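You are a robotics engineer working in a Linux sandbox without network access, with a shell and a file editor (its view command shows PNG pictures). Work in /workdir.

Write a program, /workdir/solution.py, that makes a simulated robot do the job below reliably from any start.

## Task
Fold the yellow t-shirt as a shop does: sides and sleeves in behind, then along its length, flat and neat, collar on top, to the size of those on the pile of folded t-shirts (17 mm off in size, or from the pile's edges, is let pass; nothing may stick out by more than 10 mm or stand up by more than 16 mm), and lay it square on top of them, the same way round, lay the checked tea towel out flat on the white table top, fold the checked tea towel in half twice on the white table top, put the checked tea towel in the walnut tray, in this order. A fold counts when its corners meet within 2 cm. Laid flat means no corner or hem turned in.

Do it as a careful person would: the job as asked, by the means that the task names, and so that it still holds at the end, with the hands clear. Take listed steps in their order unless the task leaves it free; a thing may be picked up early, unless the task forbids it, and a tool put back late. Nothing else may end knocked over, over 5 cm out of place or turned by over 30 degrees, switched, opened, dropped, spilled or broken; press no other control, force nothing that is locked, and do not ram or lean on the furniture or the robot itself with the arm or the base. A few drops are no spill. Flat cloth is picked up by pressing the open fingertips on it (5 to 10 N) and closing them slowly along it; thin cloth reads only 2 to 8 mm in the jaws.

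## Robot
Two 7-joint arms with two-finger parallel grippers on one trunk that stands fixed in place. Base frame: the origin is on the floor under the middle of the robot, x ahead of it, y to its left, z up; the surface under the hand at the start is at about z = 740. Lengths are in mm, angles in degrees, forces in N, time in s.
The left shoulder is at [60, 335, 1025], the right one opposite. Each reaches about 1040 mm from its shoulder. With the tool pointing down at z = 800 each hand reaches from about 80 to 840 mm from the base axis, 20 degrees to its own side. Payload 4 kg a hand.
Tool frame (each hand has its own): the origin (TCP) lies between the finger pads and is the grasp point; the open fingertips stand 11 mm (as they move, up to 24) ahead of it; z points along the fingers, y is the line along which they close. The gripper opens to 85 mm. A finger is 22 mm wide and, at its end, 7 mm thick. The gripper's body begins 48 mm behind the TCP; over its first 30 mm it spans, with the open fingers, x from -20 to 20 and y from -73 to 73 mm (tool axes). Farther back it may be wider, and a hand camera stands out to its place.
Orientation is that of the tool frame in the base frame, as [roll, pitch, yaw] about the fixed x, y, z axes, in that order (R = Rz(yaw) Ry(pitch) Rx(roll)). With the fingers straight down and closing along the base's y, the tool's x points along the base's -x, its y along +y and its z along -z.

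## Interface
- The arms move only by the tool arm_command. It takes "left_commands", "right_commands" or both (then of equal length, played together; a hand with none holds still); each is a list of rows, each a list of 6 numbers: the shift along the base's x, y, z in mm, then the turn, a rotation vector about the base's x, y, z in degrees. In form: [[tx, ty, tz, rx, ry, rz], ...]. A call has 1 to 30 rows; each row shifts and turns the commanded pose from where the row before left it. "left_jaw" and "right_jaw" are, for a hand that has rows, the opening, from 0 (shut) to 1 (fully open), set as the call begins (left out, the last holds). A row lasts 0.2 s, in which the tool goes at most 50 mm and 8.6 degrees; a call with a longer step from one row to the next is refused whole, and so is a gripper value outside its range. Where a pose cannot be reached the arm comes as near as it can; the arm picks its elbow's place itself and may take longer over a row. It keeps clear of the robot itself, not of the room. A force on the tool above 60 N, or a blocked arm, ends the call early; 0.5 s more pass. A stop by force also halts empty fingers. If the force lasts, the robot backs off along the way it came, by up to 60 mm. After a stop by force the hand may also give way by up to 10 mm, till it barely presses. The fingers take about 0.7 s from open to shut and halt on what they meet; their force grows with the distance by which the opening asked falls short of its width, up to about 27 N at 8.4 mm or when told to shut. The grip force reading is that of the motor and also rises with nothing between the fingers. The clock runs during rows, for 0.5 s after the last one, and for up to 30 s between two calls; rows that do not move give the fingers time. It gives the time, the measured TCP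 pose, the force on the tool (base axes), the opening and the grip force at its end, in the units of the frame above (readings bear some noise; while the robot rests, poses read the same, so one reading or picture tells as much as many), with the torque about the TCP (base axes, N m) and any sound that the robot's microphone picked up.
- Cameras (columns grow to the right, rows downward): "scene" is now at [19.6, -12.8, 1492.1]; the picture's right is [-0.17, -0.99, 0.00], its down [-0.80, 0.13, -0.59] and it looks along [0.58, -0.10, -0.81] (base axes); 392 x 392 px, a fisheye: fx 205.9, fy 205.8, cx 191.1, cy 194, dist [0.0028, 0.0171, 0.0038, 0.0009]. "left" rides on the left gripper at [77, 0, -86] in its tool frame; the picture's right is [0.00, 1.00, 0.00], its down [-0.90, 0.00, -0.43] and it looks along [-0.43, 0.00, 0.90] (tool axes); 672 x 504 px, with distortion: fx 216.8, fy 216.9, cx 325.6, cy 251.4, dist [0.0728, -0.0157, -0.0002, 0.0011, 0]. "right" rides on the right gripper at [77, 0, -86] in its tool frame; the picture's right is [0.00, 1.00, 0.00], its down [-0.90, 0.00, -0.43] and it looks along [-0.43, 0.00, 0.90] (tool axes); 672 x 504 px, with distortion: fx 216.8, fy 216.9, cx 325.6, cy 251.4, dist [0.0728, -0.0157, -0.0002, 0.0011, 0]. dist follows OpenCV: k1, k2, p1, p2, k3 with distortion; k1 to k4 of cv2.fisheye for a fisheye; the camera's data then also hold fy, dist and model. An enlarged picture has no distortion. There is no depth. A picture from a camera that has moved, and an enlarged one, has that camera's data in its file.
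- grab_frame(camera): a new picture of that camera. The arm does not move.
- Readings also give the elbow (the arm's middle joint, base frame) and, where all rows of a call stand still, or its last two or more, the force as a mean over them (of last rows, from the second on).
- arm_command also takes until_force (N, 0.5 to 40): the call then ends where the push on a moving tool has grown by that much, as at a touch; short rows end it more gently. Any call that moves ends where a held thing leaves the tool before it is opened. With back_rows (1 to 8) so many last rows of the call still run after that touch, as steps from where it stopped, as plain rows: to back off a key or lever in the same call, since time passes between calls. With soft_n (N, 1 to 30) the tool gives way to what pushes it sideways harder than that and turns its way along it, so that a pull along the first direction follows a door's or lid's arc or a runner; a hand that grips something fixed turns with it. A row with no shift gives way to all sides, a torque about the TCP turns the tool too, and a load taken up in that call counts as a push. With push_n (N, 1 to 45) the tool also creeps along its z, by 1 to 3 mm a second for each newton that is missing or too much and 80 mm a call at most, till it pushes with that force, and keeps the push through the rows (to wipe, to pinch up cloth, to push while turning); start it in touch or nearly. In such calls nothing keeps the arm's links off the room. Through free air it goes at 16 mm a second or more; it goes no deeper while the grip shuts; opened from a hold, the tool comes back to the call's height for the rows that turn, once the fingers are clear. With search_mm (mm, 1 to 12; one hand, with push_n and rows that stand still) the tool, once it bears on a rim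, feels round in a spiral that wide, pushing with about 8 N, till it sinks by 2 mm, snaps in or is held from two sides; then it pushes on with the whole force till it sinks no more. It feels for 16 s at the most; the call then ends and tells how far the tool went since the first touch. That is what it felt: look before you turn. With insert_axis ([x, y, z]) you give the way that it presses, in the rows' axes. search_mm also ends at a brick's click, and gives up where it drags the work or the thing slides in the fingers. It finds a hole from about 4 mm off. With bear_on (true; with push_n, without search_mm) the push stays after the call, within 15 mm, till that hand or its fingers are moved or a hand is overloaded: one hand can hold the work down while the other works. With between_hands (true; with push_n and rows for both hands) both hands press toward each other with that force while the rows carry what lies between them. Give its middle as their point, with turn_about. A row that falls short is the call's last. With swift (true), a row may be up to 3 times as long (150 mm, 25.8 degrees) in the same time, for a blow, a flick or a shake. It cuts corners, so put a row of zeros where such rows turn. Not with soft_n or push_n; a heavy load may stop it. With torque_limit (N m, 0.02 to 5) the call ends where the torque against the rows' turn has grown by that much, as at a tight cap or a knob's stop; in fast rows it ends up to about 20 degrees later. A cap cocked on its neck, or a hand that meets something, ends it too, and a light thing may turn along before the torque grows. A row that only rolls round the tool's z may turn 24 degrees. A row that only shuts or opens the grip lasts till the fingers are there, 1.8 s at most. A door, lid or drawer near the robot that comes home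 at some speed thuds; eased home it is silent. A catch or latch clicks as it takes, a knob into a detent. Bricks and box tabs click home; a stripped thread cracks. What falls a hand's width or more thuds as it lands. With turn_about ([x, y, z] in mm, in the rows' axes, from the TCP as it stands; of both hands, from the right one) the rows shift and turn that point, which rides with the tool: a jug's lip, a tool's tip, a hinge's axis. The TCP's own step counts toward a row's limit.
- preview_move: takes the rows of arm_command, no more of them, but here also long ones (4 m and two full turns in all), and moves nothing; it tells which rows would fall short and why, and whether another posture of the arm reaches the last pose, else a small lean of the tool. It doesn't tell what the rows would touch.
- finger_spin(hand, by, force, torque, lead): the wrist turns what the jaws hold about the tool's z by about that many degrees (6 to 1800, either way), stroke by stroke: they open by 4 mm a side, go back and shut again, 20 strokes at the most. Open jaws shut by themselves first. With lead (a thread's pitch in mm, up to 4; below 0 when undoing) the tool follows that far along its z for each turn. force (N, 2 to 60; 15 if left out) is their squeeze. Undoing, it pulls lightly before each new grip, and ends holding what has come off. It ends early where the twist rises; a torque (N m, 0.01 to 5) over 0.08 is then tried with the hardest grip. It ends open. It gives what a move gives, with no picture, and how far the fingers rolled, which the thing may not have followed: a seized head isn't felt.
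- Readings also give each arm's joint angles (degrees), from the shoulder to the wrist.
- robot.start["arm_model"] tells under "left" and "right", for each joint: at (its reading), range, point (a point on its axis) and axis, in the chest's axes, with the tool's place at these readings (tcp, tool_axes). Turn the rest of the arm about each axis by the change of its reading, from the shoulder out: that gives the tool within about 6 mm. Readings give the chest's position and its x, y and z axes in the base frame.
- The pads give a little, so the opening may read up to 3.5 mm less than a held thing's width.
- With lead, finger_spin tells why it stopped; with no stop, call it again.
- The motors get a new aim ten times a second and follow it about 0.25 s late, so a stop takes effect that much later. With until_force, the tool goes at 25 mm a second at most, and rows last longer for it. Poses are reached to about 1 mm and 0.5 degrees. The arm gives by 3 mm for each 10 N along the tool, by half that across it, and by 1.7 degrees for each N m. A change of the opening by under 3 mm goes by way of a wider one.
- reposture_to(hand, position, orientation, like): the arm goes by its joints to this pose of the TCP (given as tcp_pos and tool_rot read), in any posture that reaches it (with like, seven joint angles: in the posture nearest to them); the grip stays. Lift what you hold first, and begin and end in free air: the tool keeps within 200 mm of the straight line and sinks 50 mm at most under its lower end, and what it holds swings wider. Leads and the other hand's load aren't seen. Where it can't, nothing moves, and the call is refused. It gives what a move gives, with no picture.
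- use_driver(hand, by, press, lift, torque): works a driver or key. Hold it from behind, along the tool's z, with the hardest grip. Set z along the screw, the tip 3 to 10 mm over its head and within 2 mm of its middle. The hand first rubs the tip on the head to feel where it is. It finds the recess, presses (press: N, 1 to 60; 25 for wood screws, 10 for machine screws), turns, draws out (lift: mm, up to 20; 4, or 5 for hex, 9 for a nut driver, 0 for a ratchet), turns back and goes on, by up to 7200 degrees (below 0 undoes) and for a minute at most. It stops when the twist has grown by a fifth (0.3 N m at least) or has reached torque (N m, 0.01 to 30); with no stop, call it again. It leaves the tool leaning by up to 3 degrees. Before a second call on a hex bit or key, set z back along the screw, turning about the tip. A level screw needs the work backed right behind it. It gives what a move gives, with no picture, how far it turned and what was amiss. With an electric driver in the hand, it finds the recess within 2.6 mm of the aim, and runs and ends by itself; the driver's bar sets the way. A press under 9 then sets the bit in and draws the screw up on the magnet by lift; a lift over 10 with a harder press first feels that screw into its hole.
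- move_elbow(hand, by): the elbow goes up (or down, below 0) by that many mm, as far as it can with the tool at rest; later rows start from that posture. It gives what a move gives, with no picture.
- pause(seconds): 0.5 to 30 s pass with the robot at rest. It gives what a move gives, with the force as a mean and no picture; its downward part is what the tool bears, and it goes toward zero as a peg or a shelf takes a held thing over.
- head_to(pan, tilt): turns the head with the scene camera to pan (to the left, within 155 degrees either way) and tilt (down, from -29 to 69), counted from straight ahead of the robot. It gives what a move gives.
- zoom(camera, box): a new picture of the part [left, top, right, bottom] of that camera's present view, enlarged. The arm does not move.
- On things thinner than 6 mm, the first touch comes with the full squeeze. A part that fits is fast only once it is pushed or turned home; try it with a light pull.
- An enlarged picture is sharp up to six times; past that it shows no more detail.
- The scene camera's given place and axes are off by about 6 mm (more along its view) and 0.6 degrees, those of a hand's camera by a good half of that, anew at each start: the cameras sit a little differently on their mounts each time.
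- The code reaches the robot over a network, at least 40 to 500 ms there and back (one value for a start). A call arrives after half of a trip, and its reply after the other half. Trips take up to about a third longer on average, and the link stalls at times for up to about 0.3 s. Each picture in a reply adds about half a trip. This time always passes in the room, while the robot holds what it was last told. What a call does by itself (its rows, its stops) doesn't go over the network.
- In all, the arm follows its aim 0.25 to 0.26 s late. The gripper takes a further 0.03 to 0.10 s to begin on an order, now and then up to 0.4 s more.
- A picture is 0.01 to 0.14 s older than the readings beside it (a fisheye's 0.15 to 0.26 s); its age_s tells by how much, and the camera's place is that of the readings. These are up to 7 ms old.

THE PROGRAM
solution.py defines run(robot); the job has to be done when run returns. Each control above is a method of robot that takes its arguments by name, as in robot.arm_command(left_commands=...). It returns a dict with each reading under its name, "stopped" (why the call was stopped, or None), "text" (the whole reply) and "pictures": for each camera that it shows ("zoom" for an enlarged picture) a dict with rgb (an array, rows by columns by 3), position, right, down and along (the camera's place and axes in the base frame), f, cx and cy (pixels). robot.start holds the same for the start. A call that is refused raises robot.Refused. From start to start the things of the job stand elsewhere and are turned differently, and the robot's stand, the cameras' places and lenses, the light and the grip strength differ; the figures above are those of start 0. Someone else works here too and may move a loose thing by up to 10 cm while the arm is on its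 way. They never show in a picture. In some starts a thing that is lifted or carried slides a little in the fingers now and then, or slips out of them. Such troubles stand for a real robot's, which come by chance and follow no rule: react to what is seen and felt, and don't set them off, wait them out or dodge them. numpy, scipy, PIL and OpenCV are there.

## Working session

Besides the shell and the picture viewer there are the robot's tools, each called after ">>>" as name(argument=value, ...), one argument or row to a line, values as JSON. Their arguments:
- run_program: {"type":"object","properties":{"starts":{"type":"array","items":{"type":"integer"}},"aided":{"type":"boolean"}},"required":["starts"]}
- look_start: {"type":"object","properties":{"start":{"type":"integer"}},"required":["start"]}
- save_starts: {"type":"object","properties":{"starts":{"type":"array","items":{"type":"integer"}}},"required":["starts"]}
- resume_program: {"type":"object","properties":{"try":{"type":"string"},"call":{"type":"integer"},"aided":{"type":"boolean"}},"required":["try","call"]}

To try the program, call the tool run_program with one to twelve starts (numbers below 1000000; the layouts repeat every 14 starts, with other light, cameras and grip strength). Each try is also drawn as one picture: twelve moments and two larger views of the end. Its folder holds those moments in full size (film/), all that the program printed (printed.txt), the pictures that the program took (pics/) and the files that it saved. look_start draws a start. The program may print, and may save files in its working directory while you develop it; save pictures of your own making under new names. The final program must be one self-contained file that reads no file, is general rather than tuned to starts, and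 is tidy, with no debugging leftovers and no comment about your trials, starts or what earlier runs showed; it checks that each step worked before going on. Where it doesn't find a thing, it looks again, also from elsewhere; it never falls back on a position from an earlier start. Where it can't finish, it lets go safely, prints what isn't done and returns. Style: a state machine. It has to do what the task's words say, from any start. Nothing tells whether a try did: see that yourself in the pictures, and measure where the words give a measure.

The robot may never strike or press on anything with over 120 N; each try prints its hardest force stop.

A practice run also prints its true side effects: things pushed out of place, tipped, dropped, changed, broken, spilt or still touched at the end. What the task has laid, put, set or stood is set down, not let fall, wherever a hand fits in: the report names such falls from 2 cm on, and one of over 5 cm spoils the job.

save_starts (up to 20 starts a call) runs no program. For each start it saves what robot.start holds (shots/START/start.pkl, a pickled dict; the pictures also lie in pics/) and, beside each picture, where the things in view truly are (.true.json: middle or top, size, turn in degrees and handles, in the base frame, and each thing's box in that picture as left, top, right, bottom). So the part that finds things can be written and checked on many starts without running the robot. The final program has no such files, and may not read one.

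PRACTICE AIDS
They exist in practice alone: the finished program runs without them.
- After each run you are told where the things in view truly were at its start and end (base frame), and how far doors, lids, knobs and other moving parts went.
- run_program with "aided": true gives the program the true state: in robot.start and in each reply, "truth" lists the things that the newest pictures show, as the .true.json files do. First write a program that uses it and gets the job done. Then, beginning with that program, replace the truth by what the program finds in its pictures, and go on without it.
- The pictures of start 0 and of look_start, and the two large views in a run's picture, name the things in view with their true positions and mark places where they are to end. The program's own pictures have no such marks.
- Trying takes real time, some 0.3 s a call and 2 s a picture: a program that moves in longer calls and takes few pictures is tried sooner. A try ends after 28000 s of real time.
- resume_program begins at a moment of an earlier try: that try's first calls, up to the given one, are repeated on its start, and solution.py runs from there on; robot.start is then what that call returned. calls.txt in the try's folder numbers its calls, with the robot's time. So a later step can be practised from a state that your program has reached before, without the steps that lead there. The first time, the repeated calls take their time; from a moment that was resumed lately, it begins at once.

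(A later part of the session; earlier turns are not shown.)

```bash
cd /workdir; cat src/f_handling.py
```

```text
# ---------------------------------------------------------------- handling cloth, tray and pile

class Bench:
    """The table, what stands on it, and the handling that shirt and towel share."""

    ZONE_HALF_WIDTH = 255.0

    def __init__(self, arms):
        self.arms = arms
        self.eye = Eye(arms)
        self.table = self.tray = self.pile = self.zone = None
        self.pile_height = 40.0
        self.cloth_borders = {}

    # -- looking

    def calibrate(self):
        sightings = []
        for x in (430, 650, 540):
            spots = {hand: np.array([x, 190 * SIDE[hand]]) for hand in HANDS}
            self.arms.move({hand: pose(spot, 120, heading(spot - self.eye.camera()[:2]))
                            for hand, spot in spots.items()}, jaws=dict.fromkeys(HANDS, 0), rest=3)
            sightings += filter(None, map(self.eye.fingertip, HANDS))
            if len(sightings) >= 4:
                return self.eye.calibrate(sightings)
        raise Setback("the head camera does not make out the fingertips")

    def close_view(self, border, margin=45.0, tile=330.0):
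        return self.eye.top_view(border.min(axis=0) - margin, border.max(axis=0) + margin, tile=tile)

    def overview(self):
        """A top view of the whole table; notes where the cloths lie."""
        self.arms.withdraw()
        if self.table is None:
            view = self.eye.top_view((290, -900), (1100, 900), mm=2, tile=650)
            self.table = find_table(view)
        else:
            view = self.eye.top_view(*self.table.corners(70)[[2, 0]], mm=2, tile=700)
        masks = {"shirt": shirt_mask(view, self.table), "towel": towel_mask(view, self.table)}
        self.cloth_borders = {name: view.outline(mask, 12) for name, mask in masks.items()
                              if view.area(mask) > 4e3}
        return view

    def see_tray(self, overview=None):
        rough = find_tray(overview or self.overview(), self.table)
        self.tray = find_tray(self.close_view(rough.corners(), 60, 480), self.table)
        return self.tray

    def see_pile(self, overview=None):
        rough = find_pile(overview or self.overview(), self.table, self.pile_height)
        self.pile = find_pile(self.close_view(rough.corners(), 60, 420), self.table, self.pile_height)
        return self.pile

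    def look(self, name):
        """(top view, mask) of the shirt or the towel, close up."""
        self.arms.withdraw()
        mask_of = shirt_mask if name == "shirt" else towel_mask
        view = self.eye.top_view(*self.zone.corners(70)[[2, 0]] + [[0, -60], [0, 220]], mm=2, tile=1000)
        mask = mask_of(view, self.table)
        if view.area(mask) < 4e3 or mask[:, :8].any() or mask[:, -8:].any():
            view = self.overview()
            mask = mask_of(view, self.table)
        if view.area(mask) >= 4e3:
            view = self.close_view(view.outline(mask), 40)
            mask = mask_of(view, self.table)
        if view.area(mask) < 4e3:
            raise Setback(f"the {name} is not in view")
        self.cloth_borders[name] = view.outline(mask, 12)
        return view, mask

    def choose_zone(self):
        """The strip of table to work on: before the robot, clear of the pile, with room beside it."""
        pile, table = self.pile.corners(12)[:, 1], self.table
        ys = np.arange(-300.0, 301.0, 5.0)
        on_pile = np.minimum(ys - pile.min(), pile.max() - ys) + self.ZONE_HALF_WIDTH
        cramped = abs(ys - table.origin[1]) + 425 - table.size[1] / 2
        y = ys[np.argmin(abs(ys - 30) + 20 * np.maximum(0, on_pile) + 3 * np.maximum(0, cramped))]
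        self.zone = Box((table.origin[0], y), 0, (table.size[0], 2 * self.ZONE_HALF_WIDTH))

    def spot(self, depth, aside=0.0):
        """A point of the working strip, counted from the middle of its near edge."""
        return self.zone.world([depth - self.zone.size[0] / 2, aside])

    # -- the tray

    def tray_clearance(self, places, points):
        """Distance from the nearest of the points to the tray at each of these [x, y, heading]."""
        half = self.tray.size / 2 + 4
        along = ray(places[:, 2])[:, None]
        offsets = points - places[:, None, :2]
        return np.maximum(abs((offsets * along).sum(axis=-1)) - half[0],
                          abs((offsets * left_of(along)).sum(axis=-1)) - half[1]).min(axis=1)

    def tray_room(self, places):
        """Free room round the tray at each of these places."""
        cloths = [border for border in self.cloth_borders.values()
                  if min(thing.beyond(border.mean(axis=0)) for thing in (self.tray, self.pile)) > 0]
        obstacles = np.vstack([resample(self.pile.corners(12), 20), *cloths])
        along = abs(ray(places[:, 2]))
        extent = along * (self.tray.size[0] / 2 + 4) + along[:, ::-1] * (self.tray.size[1] / 2 + 4)
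        to_edges = self.table.size / 2 - abs(places[:, :2] - self.table.origin) - extent
        return np.minimum(self.tray_clearance(places, obstacles), to_edges.min(axis=1))

    def tray_places(self, step=20):
        """Places on the table for the tray, as [x, y, heading]."""
        low, high = self.table.corners(-110)[[2, 0]]
        axes = (np.arange(low[0], high[0], step), np.arange(low[1], high[1], step),
                self.tray.angle + np.arange(-90, 91, 15))
        return np.stack(np.meshgrid(*axes), axis=-1).reshape(-1, 3)

    def tray_route(self, goal):
        """The shortest free way to slide the tray to a place, straight or with one bend."""
        start = np.r_[self.tray.origin, self.tray.angle]
        goal = np.r_[goal[:2], start[2] + wrap(goal[2] - start[2], 180)]
        needed = min(12, *(self.tray_room(np.array([start, goal])) - 3))
        bends = self.tray_places(50)
        bends = np.vstack([(start + goal) / 2, bends[self.tray_room(bends) > needed]])
        lengths = norm(bends - start) + norm(bends - goal)
        for bend in bends[np.argsort(lengths)[:400]]:
            route = np.vstack([np.linspace(start, bend, 13), np.linspace(bend, goal, 13)[1:]])
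            if self.tray_room(route).min() > needed:
                return route[::4]
        return None

    def tray_grips(self, route):
        """(cost, plan) for each way that one hand can hold a rim all along the route."""
        found = []
        for hand, rim, flip, tilt in itertools.product(HANDS, range(4), (90, -90), (0, 15, 30, 42)):
            spots = route[:, :2] + (self.tray.size[rim % 2] / 2) * ray(route[:, 2] + 90 * rim)
            yaws = route[:, 2] + 90 * rim + flip
            rolls = yaws - heading(spots - SHOULDER[hand][:2])
            unwind = wrap(rolls.mean()) - rolls.mean()
            track = np.array([pose(spot, TRAY_HEIGHT - 13 - tilt / 10, yaw + unwind, tilt * ray(yaw))
                              for spot, yaw in zip(spots, yaws)])
            roll = abs(rolls + unwind).max()
            if roll < 150 and all(self.arms.posture(hand, p, p[4:])[2] for p in track):
                found.append((tilt + 0.1 * roll + 8 * (rim % 2 == 0), {hand: track}))
        return sorted(found, key=lambda grip: grip[0])

    def slide_tray(self, goals):
        """Take the tray by its rim and slide it toward the first of the goals that one grip can serve."""
        arms = self.arms
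        routes = [route for route in map(self.tray_route, goals) if route is not None]
        for stops, route in itertools.product((7, 5, 3), routes):
            for _, plan in self.tray_grips(route[:stops])[:3]:
                (hand, track), = plan.items()
                if not arms.can_follow([{hand: raised(track[0], 110)}] + as_path(plan)):
                    continue
                arms.move({hand: raised(track[0], 110)}, {hand: raised(track[0], 26)}, jaws={hand: 26})
                if arms.move({hand: track[0], "step": 5}, until_force=5)["stopped"]:
                    raise Setback("the fingers do not fit over the tray's rim")
                arms.move(jaws={hand: 0}, rest=1)
                arms.check_hold([hand])
                arms.move(*as_path({hand: raised(track, 2)}, step=35), {hand: track[-1]})
                arms.move(jaws={hand: 20}, rest=1)
                arms.move({hand: raised(track[-1], 90)})
                return
        raise Setback("no way to move the tray")

    # -- the pile

    def push_pile(self, goal):
        """Slide the pile lengthwise with the edges of two upright fingers, steering it as far as it lets."""
        arms, pile = self.arms, self.pile
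        along, aside = pile.local(goal.origin)
        turn = np.clip(wrap(goal.angle - pile.angle), -abs(along) / 5, abs(along) / 5)
        arc = along * np.tan(np.radians(turn / 2))
        frames = steered(pile, pile.moved(along, arc + np.clip(aside - arc, -along ** 2 / 1300, along ** 2 / 1300), turn))

        def at(frame, gap):
            behind = frame.world([-np.sign(along) * (pile.size[0] / 2 + 12 + gap), 0])
            return pose(behind, 5 - finger_retreat(FULL_OPENING), frame.angle)

        plan = arms.choose([[at(pile, 25)] + [at(frame, 0) for frame in frames] + [at(frames[-1], 25)]], 0)
        (hand, track), = plan.items()
        arms.hover({hand: track[0]}, FULL_OPENING, 130)
        arms.move({hand: raised(track[0], 60)})
        if arms.move({hand: track[0], "step": 5}, until_force=6)["stopped"] and arms.at[hand][2] > track[0][2] + 12:
            raise Setback("the fingers do not get down behind the pile")
        arms.move(*as_path(plan, 1, 2, step=12), *as_path(plan, 2, -1, step=20))
        arms.move({hand: track[-1]})

    # -- cloth

    def take(self, plan, opening, press=7.0):
        """Pinch the cloth at the first poses of a plan."""
        poses = as_path(plan)[0]
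        self.arms.hover(poses, opening, 130)
        self.arms.pinch(poses, opening, press)

    def shift_heap(self, start, goal):
        """Take a heap of cloth by its middle and slide it aside."""
        arms = self.arms
        plan = arms.choose([[pose(start, 6, 0), pose(start, 20, 0), pose(goal, 20, 0), pose(goal, 12, 0)]], 90)
        (hand, track), = plan.items()
        arms.move({hand: raised(track[0], 140)}, {hand: raised(track[0], 30)}, {hand: track[0], "step": 15},
                  jaws={hand: 75})
        arms.move(jaws={hand: 0}, rest=1)
        if not arms.holds(hand):
            self.take({hand: raised(track, -4)}, 50)
        arms.move(*as_path(plan, 1))
        arms.let_go([hand], 70)

    def draw(self, start, goal, lift=25.0):
        """Pinch a point of a cloth and draw it along the table."""
        yaw = heading(goal - start)
        track = [pose(start, 2, yaw), pose(start + 0.25 * (goal - start), lift, yaw),
                 pose(start + 0.8 * (goal - start), lift, yaw), pose(goal, 5, yaw)]
        plan = self.arms.choose([track], 90)
        self.take(plan, 40)
        self.arms.move(*as_path(plan, 1))
        self.arms.let_go(plan, away=dict.fromkeys(plan, 15 * unit(goal - start)))

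    def trail_out(self, grip, length, floor=0.0):
        """Hang a cloth from one (point, yaw) grip and lay it out long across the working strip."""
        arms = self.arms
        plan = arms.choose([[pose(grip[0], floor + 2, grip[1])]], 60)
        (hand, track), = plan.items()
        self.take(plan, 42)
        yaw = np.clip(track[0][3], -60, 60)

        def at(aside, height, **extra):
            return {hand: pose(self.spot(230, 25 + SIDE[hand] * aside), height, yaw), **extra}

        arms.move({hand: raised(track[0], 200)}, at(0, length + 70), at(-240, length + 40), rest=4)
        arms.move(at(-160, length - 50, step=35), at(190, 65), at(260, 20, step=30))
        arms.let_go([hand], 45, {hand: np.array([0, 20 * SIDE[hand]])})

    def lift_and_lay(self, grips, hang, *, outward=None, turn_over=False, opening=40.0, near=80.0, release=4.0,
                     slack=40.0, tilt=0.0, smooth=0.0):
        """Hang a cloth from two (point, yaw) grips, stretch it and lay it down trailing.

        hang(span) is how far it hangs. It is laid the way that outward, from the cloth to the held edge,
        then points, which keeps its top side up; with turn_over the other way; else away from the robot.
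        Returns where the hands let go.
        """
        arms = self.arms
        plan = self.choose_lift(grips, slack)
        self.take(plan, opening)
        yaws = {hand: plan[hand][1][3] for hand in HANDS}
        turn = yaws["left"] - plan["left"][0][3]
        away = outward is None or (ray(heading(outward) + turn)[0] > 0) != turn_over
        span = norm(plan["left"][1][:2] - plan["right"][1][:2])

        def pair(depth, height, width, lean=0.0, **extra):
            return {**{hand: pose(self.spot(depth, SIDE[hand] * width / 2), height, yaws[hand],
                                  (lean, -SIDE[hand] * lean_apart(width))) for hand in HANDS}, **extra}

        depth, high = (200 if away else 400), hang(span) + 50
        arms.move({hand: raised(arms.at[hand], 150) for hand in HANDS}, pair(depth, high, span))
        arms.check_hold(HANDS)
        arms.move(pair(depth, high, min(540, span + 300), step=6), until_force=2.8)
        span = norm(arms.at["left"][:2] - arms.at["right"][:2]) - 6
        self.hung(span)
        length = hang(span)
        sense = 1 if away else -1
        end = near + length if away else near
        arms.move(pair(end - sense * (length + 90), length + 30, span), rest=3)
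        arms.move(pair(end - sense * (length - 20), length - 45, span, step=36),
                  pair(end - sense * 70, release + 40, span, -sense * tilt),
                  pair(end, release, span, -sense * tilt, step=25))
        arms.check_hold(HANDS)
        ends = np.array([arms.at[hand][:2] for hand in HANDS])
        if smooth:
            arms.move(jaws=dict.fromkeys(HANDS, 10), rest=1)
            arms.stroke({hand: np.array([8 * sense, 66 * SIDE[hand]]) for hand in HANDS}, smooth)
        else:
            arms.let_go(HANDS, 28 + 0.7 * release, {hand: np.array([10 * sense, 8 * SIDE[hand]]) for hand in HANDS})
        return ends

    def stroke_apart(self, starts, length, press=2.5):
        """Set the shut fingertips on two points of a cloth and stroke away from each other."""
        ways = length * unit(starts - starts[::-1])
        plan = self.arms.choose([[pose(start, 4, 0), pose(start + way, 4, 0)] for start, way in zip(starts, ways)], 90)
        self.arms.move({hand: raised(track[0], 100) for hand, track in plan.items()},
                       {hand: raised(track[0], 14) for hand, track in plan.items()}, as_path(plan)[0],
                       jaws=dict.fromkeys(HANDS, 0))
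        self.arms.stroke({hand: (track[1] - track[0])[:2] for hand, track in plan.items()}, press)

    def hung(self, span):
        pass

    def choose_lift(self, grips, slack):
        """Plan from the two pinches to where the hands hold the cloth side by side."""
        span = max(140, norm(grips[0][0] - grips[1][0]) - 15)
        found = []
        for ordered in (grips, grips[::-1]):
            turn = wrap(90 - heading(ordered[0][0] - ordered[1][0]))
            tracks = [[pose(point, 2, yaw), pose(self.spot(300, SIDE[hand] * span / 2), 200, yaw + turn,
                                                 (0, -SIDE[hand] * lean_apart(span)))]
                      for hand, (point, yaw) in zip(HANDS, ordered)]
            if abs(turn) < 125:
                found += [(cost + 0.4 * abs(turn), plan) for cost, plan in self.arms.plans(tracks, slack, [HANDS])]
        return self.arms.first_workable(found)

    def carry(self, ways, span, *, twist=90.0, opening=36.0, stretch=0.0, settle=3, press=7.0):
        """Pinch the cloth at two points and lead both hands, side by side, through the ways.

        A way is (frame, along, height, lean): the hands' middle lies that far along the frame's heading.
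        They rest after the first few ways, let go at the last but one and leave by the last.
        """
        arms = self.arms
        yaws = np.unwrap([frame.angle for frame, *_ in ways], period=360) + twist
        tracks = [[pose(frame.world([along, sign * (span + stretch * (i > 0)) / 2]), height, yaws[i],
                        [lean, -sign * lean_apart(span)] @ frame.axes)
                   for i, (frame, along, height, lean) in enumerate(ways)] for sign in (1, -1)]
        plan = arms.choose(tracks, 10)
        self.take(plan, opening, press)
        arms.move(*as_path(plan, 1, settle, step=40), rest=2)
        arms.check_hold(HANDS)
        self.held()
        arms.move(*as_path(plan, settle, -1, step=30))
        arms.check_hold(HANDS)
        out = {hand: track[-1] - track[-2] for hand, track in plan.items()}
        arms.let_go(HANDS, away={hand: out[hand][:2] for hand in HANDS}, rise=out["left"][2])

    def held(self):
        pass

    def fold_under(self, crease, span, goal, hang, *, release=7.0, tilt=28.0, **options):
        """Lift a cloth by a crease till it hangs, and lay it down with the crease leading.

        What lay ahead of the crease, a frame, ends underneath; the crease ends at the goal.
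        """
        top, start = hang + 25, goal.moved(-hang - 30)
        aloft = crease.moved(-0.3 * hang)
        swing = [(aloft.toward(start, part), 0, top, 0) for part in (0, 1 / 3, 2 / 3, 1)]
        self.carry([(crease, 0, 2, 0), *swing, (goal, 25 - hang, hang - 35, 0), *laying(goal, release, tilt)],
                   span, settle=5, **options)

    def set_down(self):
        """Lower what the hands hold onto the table, let go and clear them."""
        arms = self.arms
        arms.sync()
        shut = [hand for hand in HANDS if arms.jaws[hand] == 0]
        high = [hand for hand in shut if arms.holds(hand) and arms.at[hand][2] > 30]
        if high and self.zone:
            with contextlib.suppress(Setback):
                arms.withdraw([hand for hand in HANDS if not arms.holds(hand)])
                middle = np.mean([arms.at[hand][:2] for hand in high], axis=0)
                over = {hand: arms.at[hand] + pose(self.spot(300, 60) - middle, 0, 0) for hand in high}
                low = {hand: np.r_[p[0] - min(p[2], 130), p[1], 65, p[3:]] for hand, p in over.items()}
                arms.move(over, low)
                arms.move({hand: raised(p, -55) for hand, p in low.items()}, until_force=4)
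        with contextlib.suppress(Setback):
            if shut:
                arms.move(jaws=dict.fromkeys(shut, 28), rest=2)
            arms.move({hand: raised(arms.at[hand], 100) for hand in HANDS})
        for hand in sorted(HANDS, key=lambda hand: -SIDE[hand] * arms.at[hand][1]):
            with contextlib.suppress(Setback):
                arms.withdraw([hand])
                continue
            with contextlib.suppress(Setback):
                arms.reset_posture(hand)


def lean_apart(span):
    """How far two hands lean apart to have room side by side."""
    return np.interp(span, [140, 260], [15, 0])


def laying(goal, release, tilt):
    """The last ways of a carry: tow the held edge to the goal, fingers trailing, and leave ahead."""
    return [(goal, -90, release + 43, -tilt / 2), (goal, -33, release + 20, -tilt), (goal, 0, release, -tilt),
            (goal, 8 + 0.4 * tilt, release + 22, -tilt)]


def between(points, heading_near):
    """(frame, span) of a line through two points, headed square to it and nearest to the given way."""
    across = heading(points[1] - points[0]) + 90
    return Frame(np.mean(points, axis=0), heading_near + wrap(across - heading_near, 180)), norm(points[1] - points[0])
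```

```bash
cd /workdir; cat src/g_job.py
```

```text
# ---------------------------------------------------------------- the job

class Job:
    """The state machine. A state is a method that looks, acts and names the next state."""

    # state: (how often it may be entered, the state that follows a setback in it)
    STATES = {
        "survey": (3, "survey"),
        "park_tray": (6, "park_tray"),
        "spread_shirt": (30, "spread_shirt"),
        "shake_out_shirt": (6, "spread_shirt"),
        "fold_first_side": (8, "spread_shirt"),
        "fold_second_side": (8, "fold_second_side"),
        "fetch_pile": (12, "fetch_pile"),
        "fold_onto_pile": (6, "fetch_pile"),
        "check_shirt": (6, "check_shirt"),
        "return_pile": (16, "return_pile"),
        "spread_towel": (36, "spread_towel"),
        "halve_towel": (8, "spread_towel"),
        "quarter_towel": (8, "quarter_towel"),
        "fetch_tray": (14, "fetch_tray"),
        "load_tray": (6, "fetch_tray"),
        "check_towel": (6, "check_towel"),
        "unload_tray": (8, "unload_tray"),
        "return_tray": (8, "return_tray"),
    }
    STEPS = ("fold the t-shirt and lay it on the pile", "put the pile back in its place",
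             "lay the tea towel out flat", "fold the tea towel in half twice", "put the tea towel in the tray",
             "put the tray back in its place")
    STRIP_LENGTH, STRIP_WIDTHS, HEM_GAP = 446.0, np.array([172.0, 187.0]), 14.0
    COLLAR_HALF, TOW_HEIGHT, PILE_RELEASE, SHOULDER_RELEASE = 230.0, 140.0, 12.0, 4.0
    CORNER_DEPTH, CORNER_RELEASE, FOLD_OPENING, FOLD_TILT = 21.0, 24.0, 30.0, 28.0

    def __init__(self, robot):
        self.arms = Arms(robot)
        self.bench = Bench(self.arms)
        self.visits = Counter()
        self.done = dict.fromkeys(self.STEPS, False)
        self.pile_home = self.tray_home = self.dock = None
        self.shirt = self.shirt_frame = self.packet_offset = None
        self.towel = self.fold_edge = None
        self.last_held = np.empty((0, 2))
        self.best_area = self.idle_lifts = self.pushes = 0

    def run(self, state="survey"):
        while state != "finished":
            limit, after_setback = self.STATES[state]
            self.visits[state] += 1
            if self.visits[state] > limit:
                print(f"Giving up in {state}.")
                break
            try:
                state = getattr(self, state)()
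            except Setback as setback:
                print(f"{state}: {setback}")
                self.bench.set_down()
                state = after_setback
        left = [step for step, done in self.done.items() if not done]
        print("Not done: " + "; ".join(left) if left else "The job is done.")

    def mark(self, step, done=True):
        self.done[self.STEPS[step]] = done

    # -- making room

    def survey(self):
        bench = self.bench
        for hand in HANDS:
            self.arms.reset_posture(hand)
        bench.calibrate()
        view = bench.overview()
        self.tray_home = bench.see_tray(view)
        bench.pile_height = self.arms.feel_height(find_pile(view, bench.table, bench.pile_height).origin, 85) + 2
        self.arms.withdraw()
        self.pile_home = bench.see_pile(view)
        bench.choose_zone()
        self.dock = self.choose_dock()
        return "park_tray"

    def choose_dock(self):
        """Where the pile is to stand for both hands to reach it, with room for the shirt before its collar."""
        pile, table = self.bench.pile, self.bench.table
        near, left = table.origin + table.size / [-2, 2]
        ahead = pile.size[0] / 2 + self.HEM_GAP + self.STRIP_LENGTH
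        y = min(-110, left - 20 - ahead)
        way = y - pile.origin[1]
        leans = np.arange(-4.0, 13.0)
        arc = pile.origin[0] - way * np.tan(np.radians(wrap(pile.angle - 90) + leans) / 2)
        xs = arc + np.clip(near + 128 - arc, -way ** 2 / 2000, way ** 2 / 2000)
        best = np.argmin(abs(xs - ahead * np.sin(np.radians(leans)) - near - 130) + 3 * abs(leans))
        return Frame((xs[best], y), 90 + leans[best])

    def park_tray(self):
        """Slide the tray out of the room that the cloths and the pile need."""
        bench = self.bench
        tray = bench.see_tray()
        beside_dock = self.dock.moved(350, -90)
        areas = [bench.zone, Box(beside_dock.origin, beside_dock.angle, (480, 400))]
        areas += [Box(frame.origin, frame.angle, bench.pile.size + [90, 40])
                  for frame in steered(self.pile_home, self.dock, 4)]
        needed = np.vstack([resample(area.corners(-inset), 40) for area in areas
                            for inset in np.arange(0, area.size.min() / 2, 90)])
        if bench.tray_clearance(np.r_[tray.origin, tray.angle][None], needed)[0] > -12:
            return "spread_towel" if self.packet_offset else "spread_shirt"
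        places = bench.tray_places()
        places = places[bench.tray_room(places) > 10]
        cost = (norm(places - np.r_[tray.origin, tray.angle]) + 4 * np.maximum(0, 35 - bench.tray_room(places))
                + 25 * np.maximum(0, 5 - bench.tray_clearance(places, needed)))
        bench.slide_tray(places[np.argsort(cost)[:60:6]])
        return "park_tray"

    def clear_towel_away(self, far):
        """Slide the heaped towel beside the working strip, and with far into the table's far corner."""
        bench = self.bench
        if "towel" not in bench.cloth_borders:
            return False
        heap = bounding_box(bench.cloth_borders["towel"], 0)
        middle = heap.origin - [12, 0]
        edge = bench.table.corners(-15)[0] - heap.size / 2
        goal = np.minimum(bench.spot(570, 235 + heap.size[1] / 2), edge)
        goal = np.array([goal[0] if far else middle[0], max(goal[1], min(middle[1], edge[1]))])
        if norm(goal - middle) < (90 if far else 35):
            return False
        bench.shift_heap(middle, goal)
        bench.overview()
        return True

    # -- the shirt

    def see_shirt(self, floor=0.0, thickness=5.0):
        self.shirt = Shirt(*self.bench.look("shirt"), floor, thickness)
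        return self.shirt

    def spread_shirt(self):
        """Lift the shirt by its tips till the shoulders show, then by those, till it lies flat, face up."""
        bench = self.bench
        if self.visits["spread_shirt"] == 1:
            self.clear_towel_away(far=False)
        shirt = self.see_shirt()
        if shirt.area > 1.15e5 and shirt.print_shows:
            self.shirt_frame = whole = shirt.fit(*PATTERN)
            if shirt.match(whole, "chest") > 0.5 and shirt.match(whole, "hem", "waist") > 0.25 \
                    and shirt.match(whole, "shoulder", "collar") > 0.1:
                self.idle_lifts = 0
                return "fold_first_side"
        self.idle_lifts += 1
        if self.idle_lifts > 7 or bench.pile.beyond(shirt.centre) < 40:
            return "shake_out_shirt"
        top = shirt.fit("collar", "shoulder", "chest") if shirt.area > 6e4 else None
        if top and shirt.match(top, "collar") + shirt.match(top, "shoulder") > 1.0:
            outward = top.axes[0]
            grips = [(shirt.closest(top.world([396, 130 * sign])) - 16 * outward, top.angle) for sign in (1, -1)]
            with contextlib.suppress(OutOfReach):
                bench.lift_and_lay(grips, lambda span: 385, outward=outward, turn_over=not shirt.print_shows,
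                                   opening=34, release=self.SHOULDER_RELEASE)
                return "spread_shirt"
        self.lift_by_tips(Cloth(shirt.view, shirt.view.opened(shirt.mask, 9)))
        return "spread_shirt"

    def lift_by_tips(self, heap):
        """Lift a cloth by its near left and near right tips; draw them apart first if they lie to one side."""
        bench = self.bench
        grips = [heap.tip_grip(heap.extreme(ray(way)), 18) for way in (140, -112)]
        for hand, (point, _) in zip(HANDS, grips):
            if SIDE[hand] * bench.zone.local(point)[1] < 20:
                return bench.draw(point, bench.spot(350, 100 * SIDE[hand]))
        try:
            bench.lift_and_lay(grips, lambda span: 390, opening=44, near=85)
        except OutOfReach:
            bench.draw(grips[1][0], bench.spot(300, -170))

    def shake_out_shirt(self):
        """Hang the shirt from one end, so that all its folds fall open."""
        bench = self.bench
        on_pile = bench.pile.beyond(self.see_shirt().centre) < 0
        shirt = self.see_shirt(bench.pile_height) if on_pile else self.shirt
        way = bench.pile.axes[0] if on_pile or not self.shirt_frame else self.shirt_frame.axes[0]
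        grip = shirt.tip_grip(shirt.extreme(way), 20)
        self.idle_lifts, self.packet_offset = 0, None
        bench.trail_out(grip, 460, bench.pile_height * (bench.pile.beyond(grip[0]) < 25))
        return "spread_shirt"

    def side_crease(self, frame, asides):
        """The two points, at hem and shoulder, by which a side is folded under."""
        return np.array([frame.world([self.shirt.crossing(frame, asides[0])[0] + 17, asides[0]]),
                         frame.world([self.shirt.crossing(frame, asides[1])[1] - 19, asides[1]])])

    def fold_first_side(self):
        """Hang the shirt from one side's crease and lay it down in line with the pile's dock."""
        frame = self.shirt_frame
        neck = self.shirt.refine(frame, np.vstack([pattern_edge("collar"), pattern_edge("shoulder")])).world([410, 0])
        frame = Frame(frame.origin, heading(neck - frame.origin))
        if self.clear_towel_away(far=True):
            self.clear_towel_away(far=True)
        points = self.side_crease(frame, self.STRIP_WIDTHS / 2 + 3)
        self.shirt_frame = self.dock.moved(self.bench.pile.size[0] / 2 + self.HEM_GAP + 5)
        crease, span = between(points, frame.angle + 90)
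        goal, _ = between(self.shirt_frame.world(frame.local(points)), self.shirt_frame.angle + 90)
        self.bench.fold_under(crease, span, goal.moved(-12), 310, stretch=4)
        return "fold_second_side"

    def fold_second_side(self):
        """Lift the other crease till side and sleeve hang, and lay it down again with them behind."""
        shirt, frame = self.see_shirt(), self.shirt_frame
        edge, stray = shirt.side(frame, 1)
        size = bounding_box(shirt.border, frame.angle).size
        self.note("first side", np.polyval(edge, [15, 400]), stray, size, shirt.area)
        self.pushes = 0
        if size[1] < self.STRIP_WIDTHS[1] + 25:
            return "fetch_pile"
        if self.fault(not shirt.print_shows or stray > 14 or abs(size[0] - self.STRIP_LENGTH) > 35
                      or abs(np.polyval(edge, [15, 400]) - self.STRIP_WIDTHS / 2).max() > 25, "first side fold"):
            return "shake_out_shirt"
        points = self.side_crease(frame, np.polyval(edge, [15, 400]) - self.STRIP_WIDTHS - 3)
        crease, span = between(points, frame.angle - 90)
        lift = [(crease, along, height, 0) for along, height in ((0, 2), (-60, 110), (-165, 172), (-150, 135))]
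        self.bench.carry(lift + laying(crease.moved(-12), 7, 28), span, stretch=4)
        return "fetch_pile"

    def fetch_pile(self):
        """Check the strip that the shirt now is, and push the pile up to its hem."""
        bench = self.bench
        shirt = self.see_shirt(thickness=10)
        strip = shirt.folded_box(self.shirt_frame)
        (left, left_stray), (right, right_stray) = (shirt.side(strip, sign) for sign in (1, -1))
        widths = np.polyval(left - right, [-200, 180])
        self.note("strip", strip.origin, strip.angle, strip.size, widths, left_stray, right_stray)
        if self.fault(not shirt.print_shows or abs(strip.size[0] - self.STRIP_LENGTH) > 30
                      or max(left_stray, right_stray) > 14 or abs(widths - self.STRIP_WIDTHS).max() > 24, "strip"):
            return "return_pile"
        self.shirt_frame = strip
        pile = bench.see_pile()
        goal = strip.moved(-strip.size[0] / 2 - self.HEM_GAP - pile.size[0] / 2)
        if pile.local(goal.origin)[0] > 25:
            bench.push_pile(goal)
            pile = bench.see_pile()
        self.note("pile", goal.local(pile.origin), pile.angle - goal.angle)
        return "fetch_pile" if pile.local(goal.origin)[0] > 40 else "fold_onto_pile"

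    def fold_onto_pile(self):
        """Tow the strip by its middle, low over its own hem half, which rolls under, and onto the pile."""
        strip, pile, floor = self.shirt_frame, self.bench.pile, self.bench.pile_height
        crease = strip.moved(strip.size[0] / 2 - self.COLLAR_HALF, turn=180)
        sides = self.shirt.crossing(crease.moved(0, turn=90), 0)
        crease = crease.moved(0, np.mean(sides))
        goal = pile.moved(15 - pile.size[0] / 2, turn=180)
        high = self.TOW_HEIGHT
        tow = [(crease.toward(goal, part), 0, height, 0) for part, height in
               ((0, 2), (0.06, 0.65 * high), (0.22, high), (0.5, high + 10), (0.66, floor + 20 + 0.55 * high))]
        self.bench.carry(tow + laying(goal, floor + self.PILE_RELEASE, 20), np.ptp(sides) - 42, opening=44, settle=4)
        return "check_shirt"

    def check_shirt(self):
        """Measure the folded shirt against the pile under it."""
        pile = self.bench.pile
        shirt = self.see_shirt(self.bench.pile_height, 16)
        box = shirt.folded_box(pile)
        local = pile.local(shirt.border)
        half = pile.size / 2 + 3
        (left, left_stray), (right, right_stray) = (shirt.side(pile, sign) for sign in (1, -1))
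        ends = np.array([local[:, 0].max(), -local[:, 0].min()]) - half[0]
        sides = np.array([np.polyval(left, [-90, 80]), -np.polyval(right, [-90, 80])]) - half[1]
        off = max(abs(ends).max(), abs(sides).max(), abs(ends.sum()), abs(sides.sum(axis=0)).max())
        self.note("packet", ends, sides, left_stray, right_stray)
        self.mark(0, not self.fault(not shirt.print_shows or off > 17 or max(left_stray, right_stray) > 10, "packet"))
        self.packet_offset = (*box.local(pile.origin), pile.angle - box.angle)
        self.pushes = 0
        return "return_pile"

    def return_pile(self):
        bench = self.bench
        if self.packet_offset:
            under = self.see_shirt(bench.pile_height, 16).folded_box(bench.pile).moved(*self.packet_offset)
            bench.pile = Box(under.origin, under.angle, bench.pile.size)
        else:
            bench.see_pile()
        miss = bench.pile.local(self.pile_home.origin)
        self.note("pile from home", miss, bench.pile.angle - self.pile_home.angle)
        if abs(miss[0]) > 15 and self.pushes < 3:
            self.pushes += 1
            bench.push_pile(self.pile_home)
            bench.pile = self.pile_home
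            return "return_pile"
        self.mark(1, norm(miss) < 40)
        self.idle_lifts = 0
        return "spread_towel" if self.done[self.STEPS[0]] else "shake_out_shirt"

    # -- the towel

    def see_towel(self, thickness=2.0):
        self.towel = Towel(*self.bench.look("towel"), self.bench.table, thickness)
        return self.towel

    def lies_flat(self, towel):
        if towel.area < 0.955 * TOWEL_SIZE.prod():
            return False
        self.note("flat?", 100 * towel.area / TOWEL_SIZE.prod(), towel.side_lengths(), towel.corner_losses())
        return (TOWEL_SIZE - towel.side_lengths()).max() < 20 and towel.corner_losses().max() < 9

    def spread_towel(self):
        """Lift the towel by a hem if one shows, else by two tips, else by one, till it lies flat."""
        towel = self.see_towel()
        self.mark(2, self.lies_flat(towel))
        if self.done[self.STEPS[2]]:
            self.best_area = 0
            return "halve_towel"
        nearly = towel.area > 0.88 * TOWEL_SIZE.prod()
        self.idle_lifts = 0 if nearly or towel.area > 1.05 * self.best_area else self.idle_lifts + 1
        self.best_area = max(self.best_area, towel.area)
        for ends, is_hem in self.towel_lifts(towel) if self.idle_lifts < 3 else ():
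            with contextlib.suppress(OutOfReach):
                self.note("lift", is_hem, ends)
                self.last_held = self.bench.lift_and_lay(
                    self.towel_grips(towel, ends, is_hem), lambda span: np.interp(span, [270, 370, 470], [435, 310, 270]),
                    outward=np.mean(ends, axis=0) - towel.centre, opening=38, near=90, release=self.CORNER_RELEASE,
                    slack=16 if is_hem else 50)
                return "spread_towel"
        tip = max(towel.tips(), default=0,
                  key=lambda i: towel.corner_likeness(i) + norm(towel.border[i] - towel.centre) / 300
                  - max(0, towel.border[i][0] - 780) / 150)
        self.note("trail", towel.border[tip])
        self.last_held, self.best_area, self.idle_lifts = np.empty((0, 2)), 0, 0
        self.bench.trail_out(towel.tip_grip(towel.border[tip], 20), 470)
        return "spread_towel"

    def towel_grips(self, towel, ends, is_hem):
        return [towel.tip_grip(end, self.CORNER_DEPTH) for end in ends]

    def towel_lifts(self, towel):
        """(two points, whether they end a hem) to lift the towel by, most promising first."""
        def just_held(ends):
            return all((norm(self.last_held - end) < 60).any() for end in ends)

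        hems = [(ends, True) for score, *ends in towel.hems() if score > 0.45 and not just_held(ends)]
        corner = {tip: towel.corner_likeness(tip) for tip in towel.tips()}
        pairs = [(norm(towel.border[i] - towel.border[j]), corner[i] + corner[j], towel.border[[i, j]])
                 for i, j in itertools.combinations(corner, 2)]
        pairs = [(apart + 150 * corners, ends) for apart, corners, ends in pairs if apart > 150 and not just_held(ends)]
        pairs = [(ends, False) for score, ends in sorted(pairs, key=lambda pair: -pair[0]) if score > 330]
        return hems[:3] + pairs[:2]

    def towel_fold(self, points, goal, hang):
        """Fold the towel under along the line through two points of its outline."""
        crease, span = between(points, goal.angle)
        self.bench.fold_under(crease, span - 32, goal, hang, release=6, tilt=self.FOLD_TILT, opening=self.FOLD_OPENING, stretch=2)
        self.fold_edge = goal

    def halve_towel(self):
        corners = self.towel.corners
        points = np.array([corners[:2].mean(axis=0), corners[2:].mean(axis=0)])
        middle = self.bench.spot(215)
        middle[1] = min(middle[1], 120)
        half = TOWEL_SIZE[0] / 2
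        self.towel_fold(points, Frame(middle, -90 if middle[1] > 25 else 90).moved(half / 2 - 10), half)
        return "quarter_towel"

    def is_folded(self, towel, size):
        """Whether the layers lie on each other: a corner that missed would make the outline larger."""
        excess = bounding_box(towel.border, towel.box.angle).size - size
        self.note("folded?", towel.box.size - size, excess, towel.side_lengths() - size, towel.corner_losses())
        return not self.fault(excess.max() > 16 or (towel.side_lengths() - size).min() < -22, "towel fold")

    def quarter_towel(self):
        towel = self.see_towel(5)
        if not self.is_folded(towel, TOWEL_SIZE[::-1] / [1, 2]):
            return "spread_towel"
        box = towel.box
        across = Frame(box.origin, box.angle + 90)
        middles = [np.mean(towel.crossing(box, aside)) for aside in (-70, 70)]
        ends = towel.crossing(across, 0)
        points = box.world(np.c_[np.polyval(np.polyfit([-70, 70], middles, 1), ends), ends])
        half = TOWEL_SIZE[1] / 2
        self.towel_fold(points, Frame(self.bench.spot(45 + half), 0), half)
        return "fetch_tray"

    def fetch_tray(self):
        """Check the twice folded towel, and slide the tray up behind it."""
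        bench = self.bench
        towel = self.see_towel(9)
        self.mark(3, self.is_folded(towel, TOWEL_SIZE / 2))
        if not self.done[self.STEPS[3]]:
            return "unload_tray"
        tray = bench.see_tray()
        goal = np.array([towel.border[:, 0].max() + 30 + tray.size[1] / 2, towel.centre[1], 90])
        if norm(tray.origin - goal[:2]) > 60 or abs(wrap(tray.angle - 90, 180)) > 15:
            bench.slide_tray([goal])
            tray = bench.see_tray()
        return "load_tray" if norm(tray.origin - goal[:2]) <= 60 and abs(wrap(tray.angle - 90, 180)) <= 15 else "fetch_tray"

    def load_tray(self):
        """Tow the towel by its last fold over the rim and lay it on the tray's floor."""
        towel, tray = self.towel, self.bench.tray
        start = Frame(towel.box.origin, wrap(towel.box.angle + 90, 180))
        reach = np.mean([towel.crossing(start, aside)[1] for aside in (-75, 75)]) - 15
        goal = Frame(tray.origin, wrap(tray.angle + 90, 180)).moved(reach)
        start = start.moved(reach)
        tow = [(start.toward(goal, part), 0, height, 0) for part, height in ((0, 2), (0.03, 65), (0.3, 95))]
        self.bench.carry(tow + laying(goal, TRAY_FLOOR + 16, 0)[:-1] + [(goal, 4, TRAY_FLOOR + 36, 0)],
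                         towel.box.size[0] - 56, twist=0, opening=34)
        return "check_towel"

    def towel_in_tray(self):
        tray = self.bench.see_tray()
        view = self.bench.close_view(tray.corners(), 40)
        mask = towel_mask(view, self.bench.table)
        if view.area(mask) < 4e3:
            return False
        border = Cloth(view, mask, TRAY_FLOOR + 3, TRAY_FLOOR + 9).border
        size = bounding_box(border, fit_box(border).angle).size
        self.note("in tray?", tray.beyond(border).max(), size - TOWEL_SIZE / 2)
        return not self.fault(tray.beyond(border).max() > 0 or (size - TOWEL_SIZE / 2).max() > 18
                              or (size - TOWEL_SIZE / 2).min() < -30, "towel in the tray")

    def check_towel(self):
        self.mark(4, self.towel_in_tray())
        return "return_tray" if self.done[self.STEPS[4]] else "unload_tray"

    def unload_tray(self):
        """Get a towel that is to be folded anew clear of the tray."""
        bench = self.bench
        tray, towel = bench.see_tray(), self.see_towel()
        if tray.beyond(towel.border).min() > 0:
            return "park_tray"
        bench.draw(towel.centre, bench.spot(150, 300), lift=160)
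        return "unload_tray"

    def return_tray(self):
        bench, home = self.bench, self.tray_home
        tray = bench.see_tray()
        self.note("tray from home", tray.origin - home.origin, wrap(tray.angle - home.angle, 180))
        if norm(tray.origin - home.origin) > 20 or abs(wrap(tray.angle - home.angle, 180)) > 10:
            bench.slide_tray([np.r_[home.origin, home.angle]])
            return "return_tray"
        self.mark(5)
        return "finished"

    def note(self, *values):
        pass

    def fault(self, found, what):
        if found:
            print(f"The {what} is not neat; doing it again.")
        return found


def run(robot):
    Job(robot).run()
```

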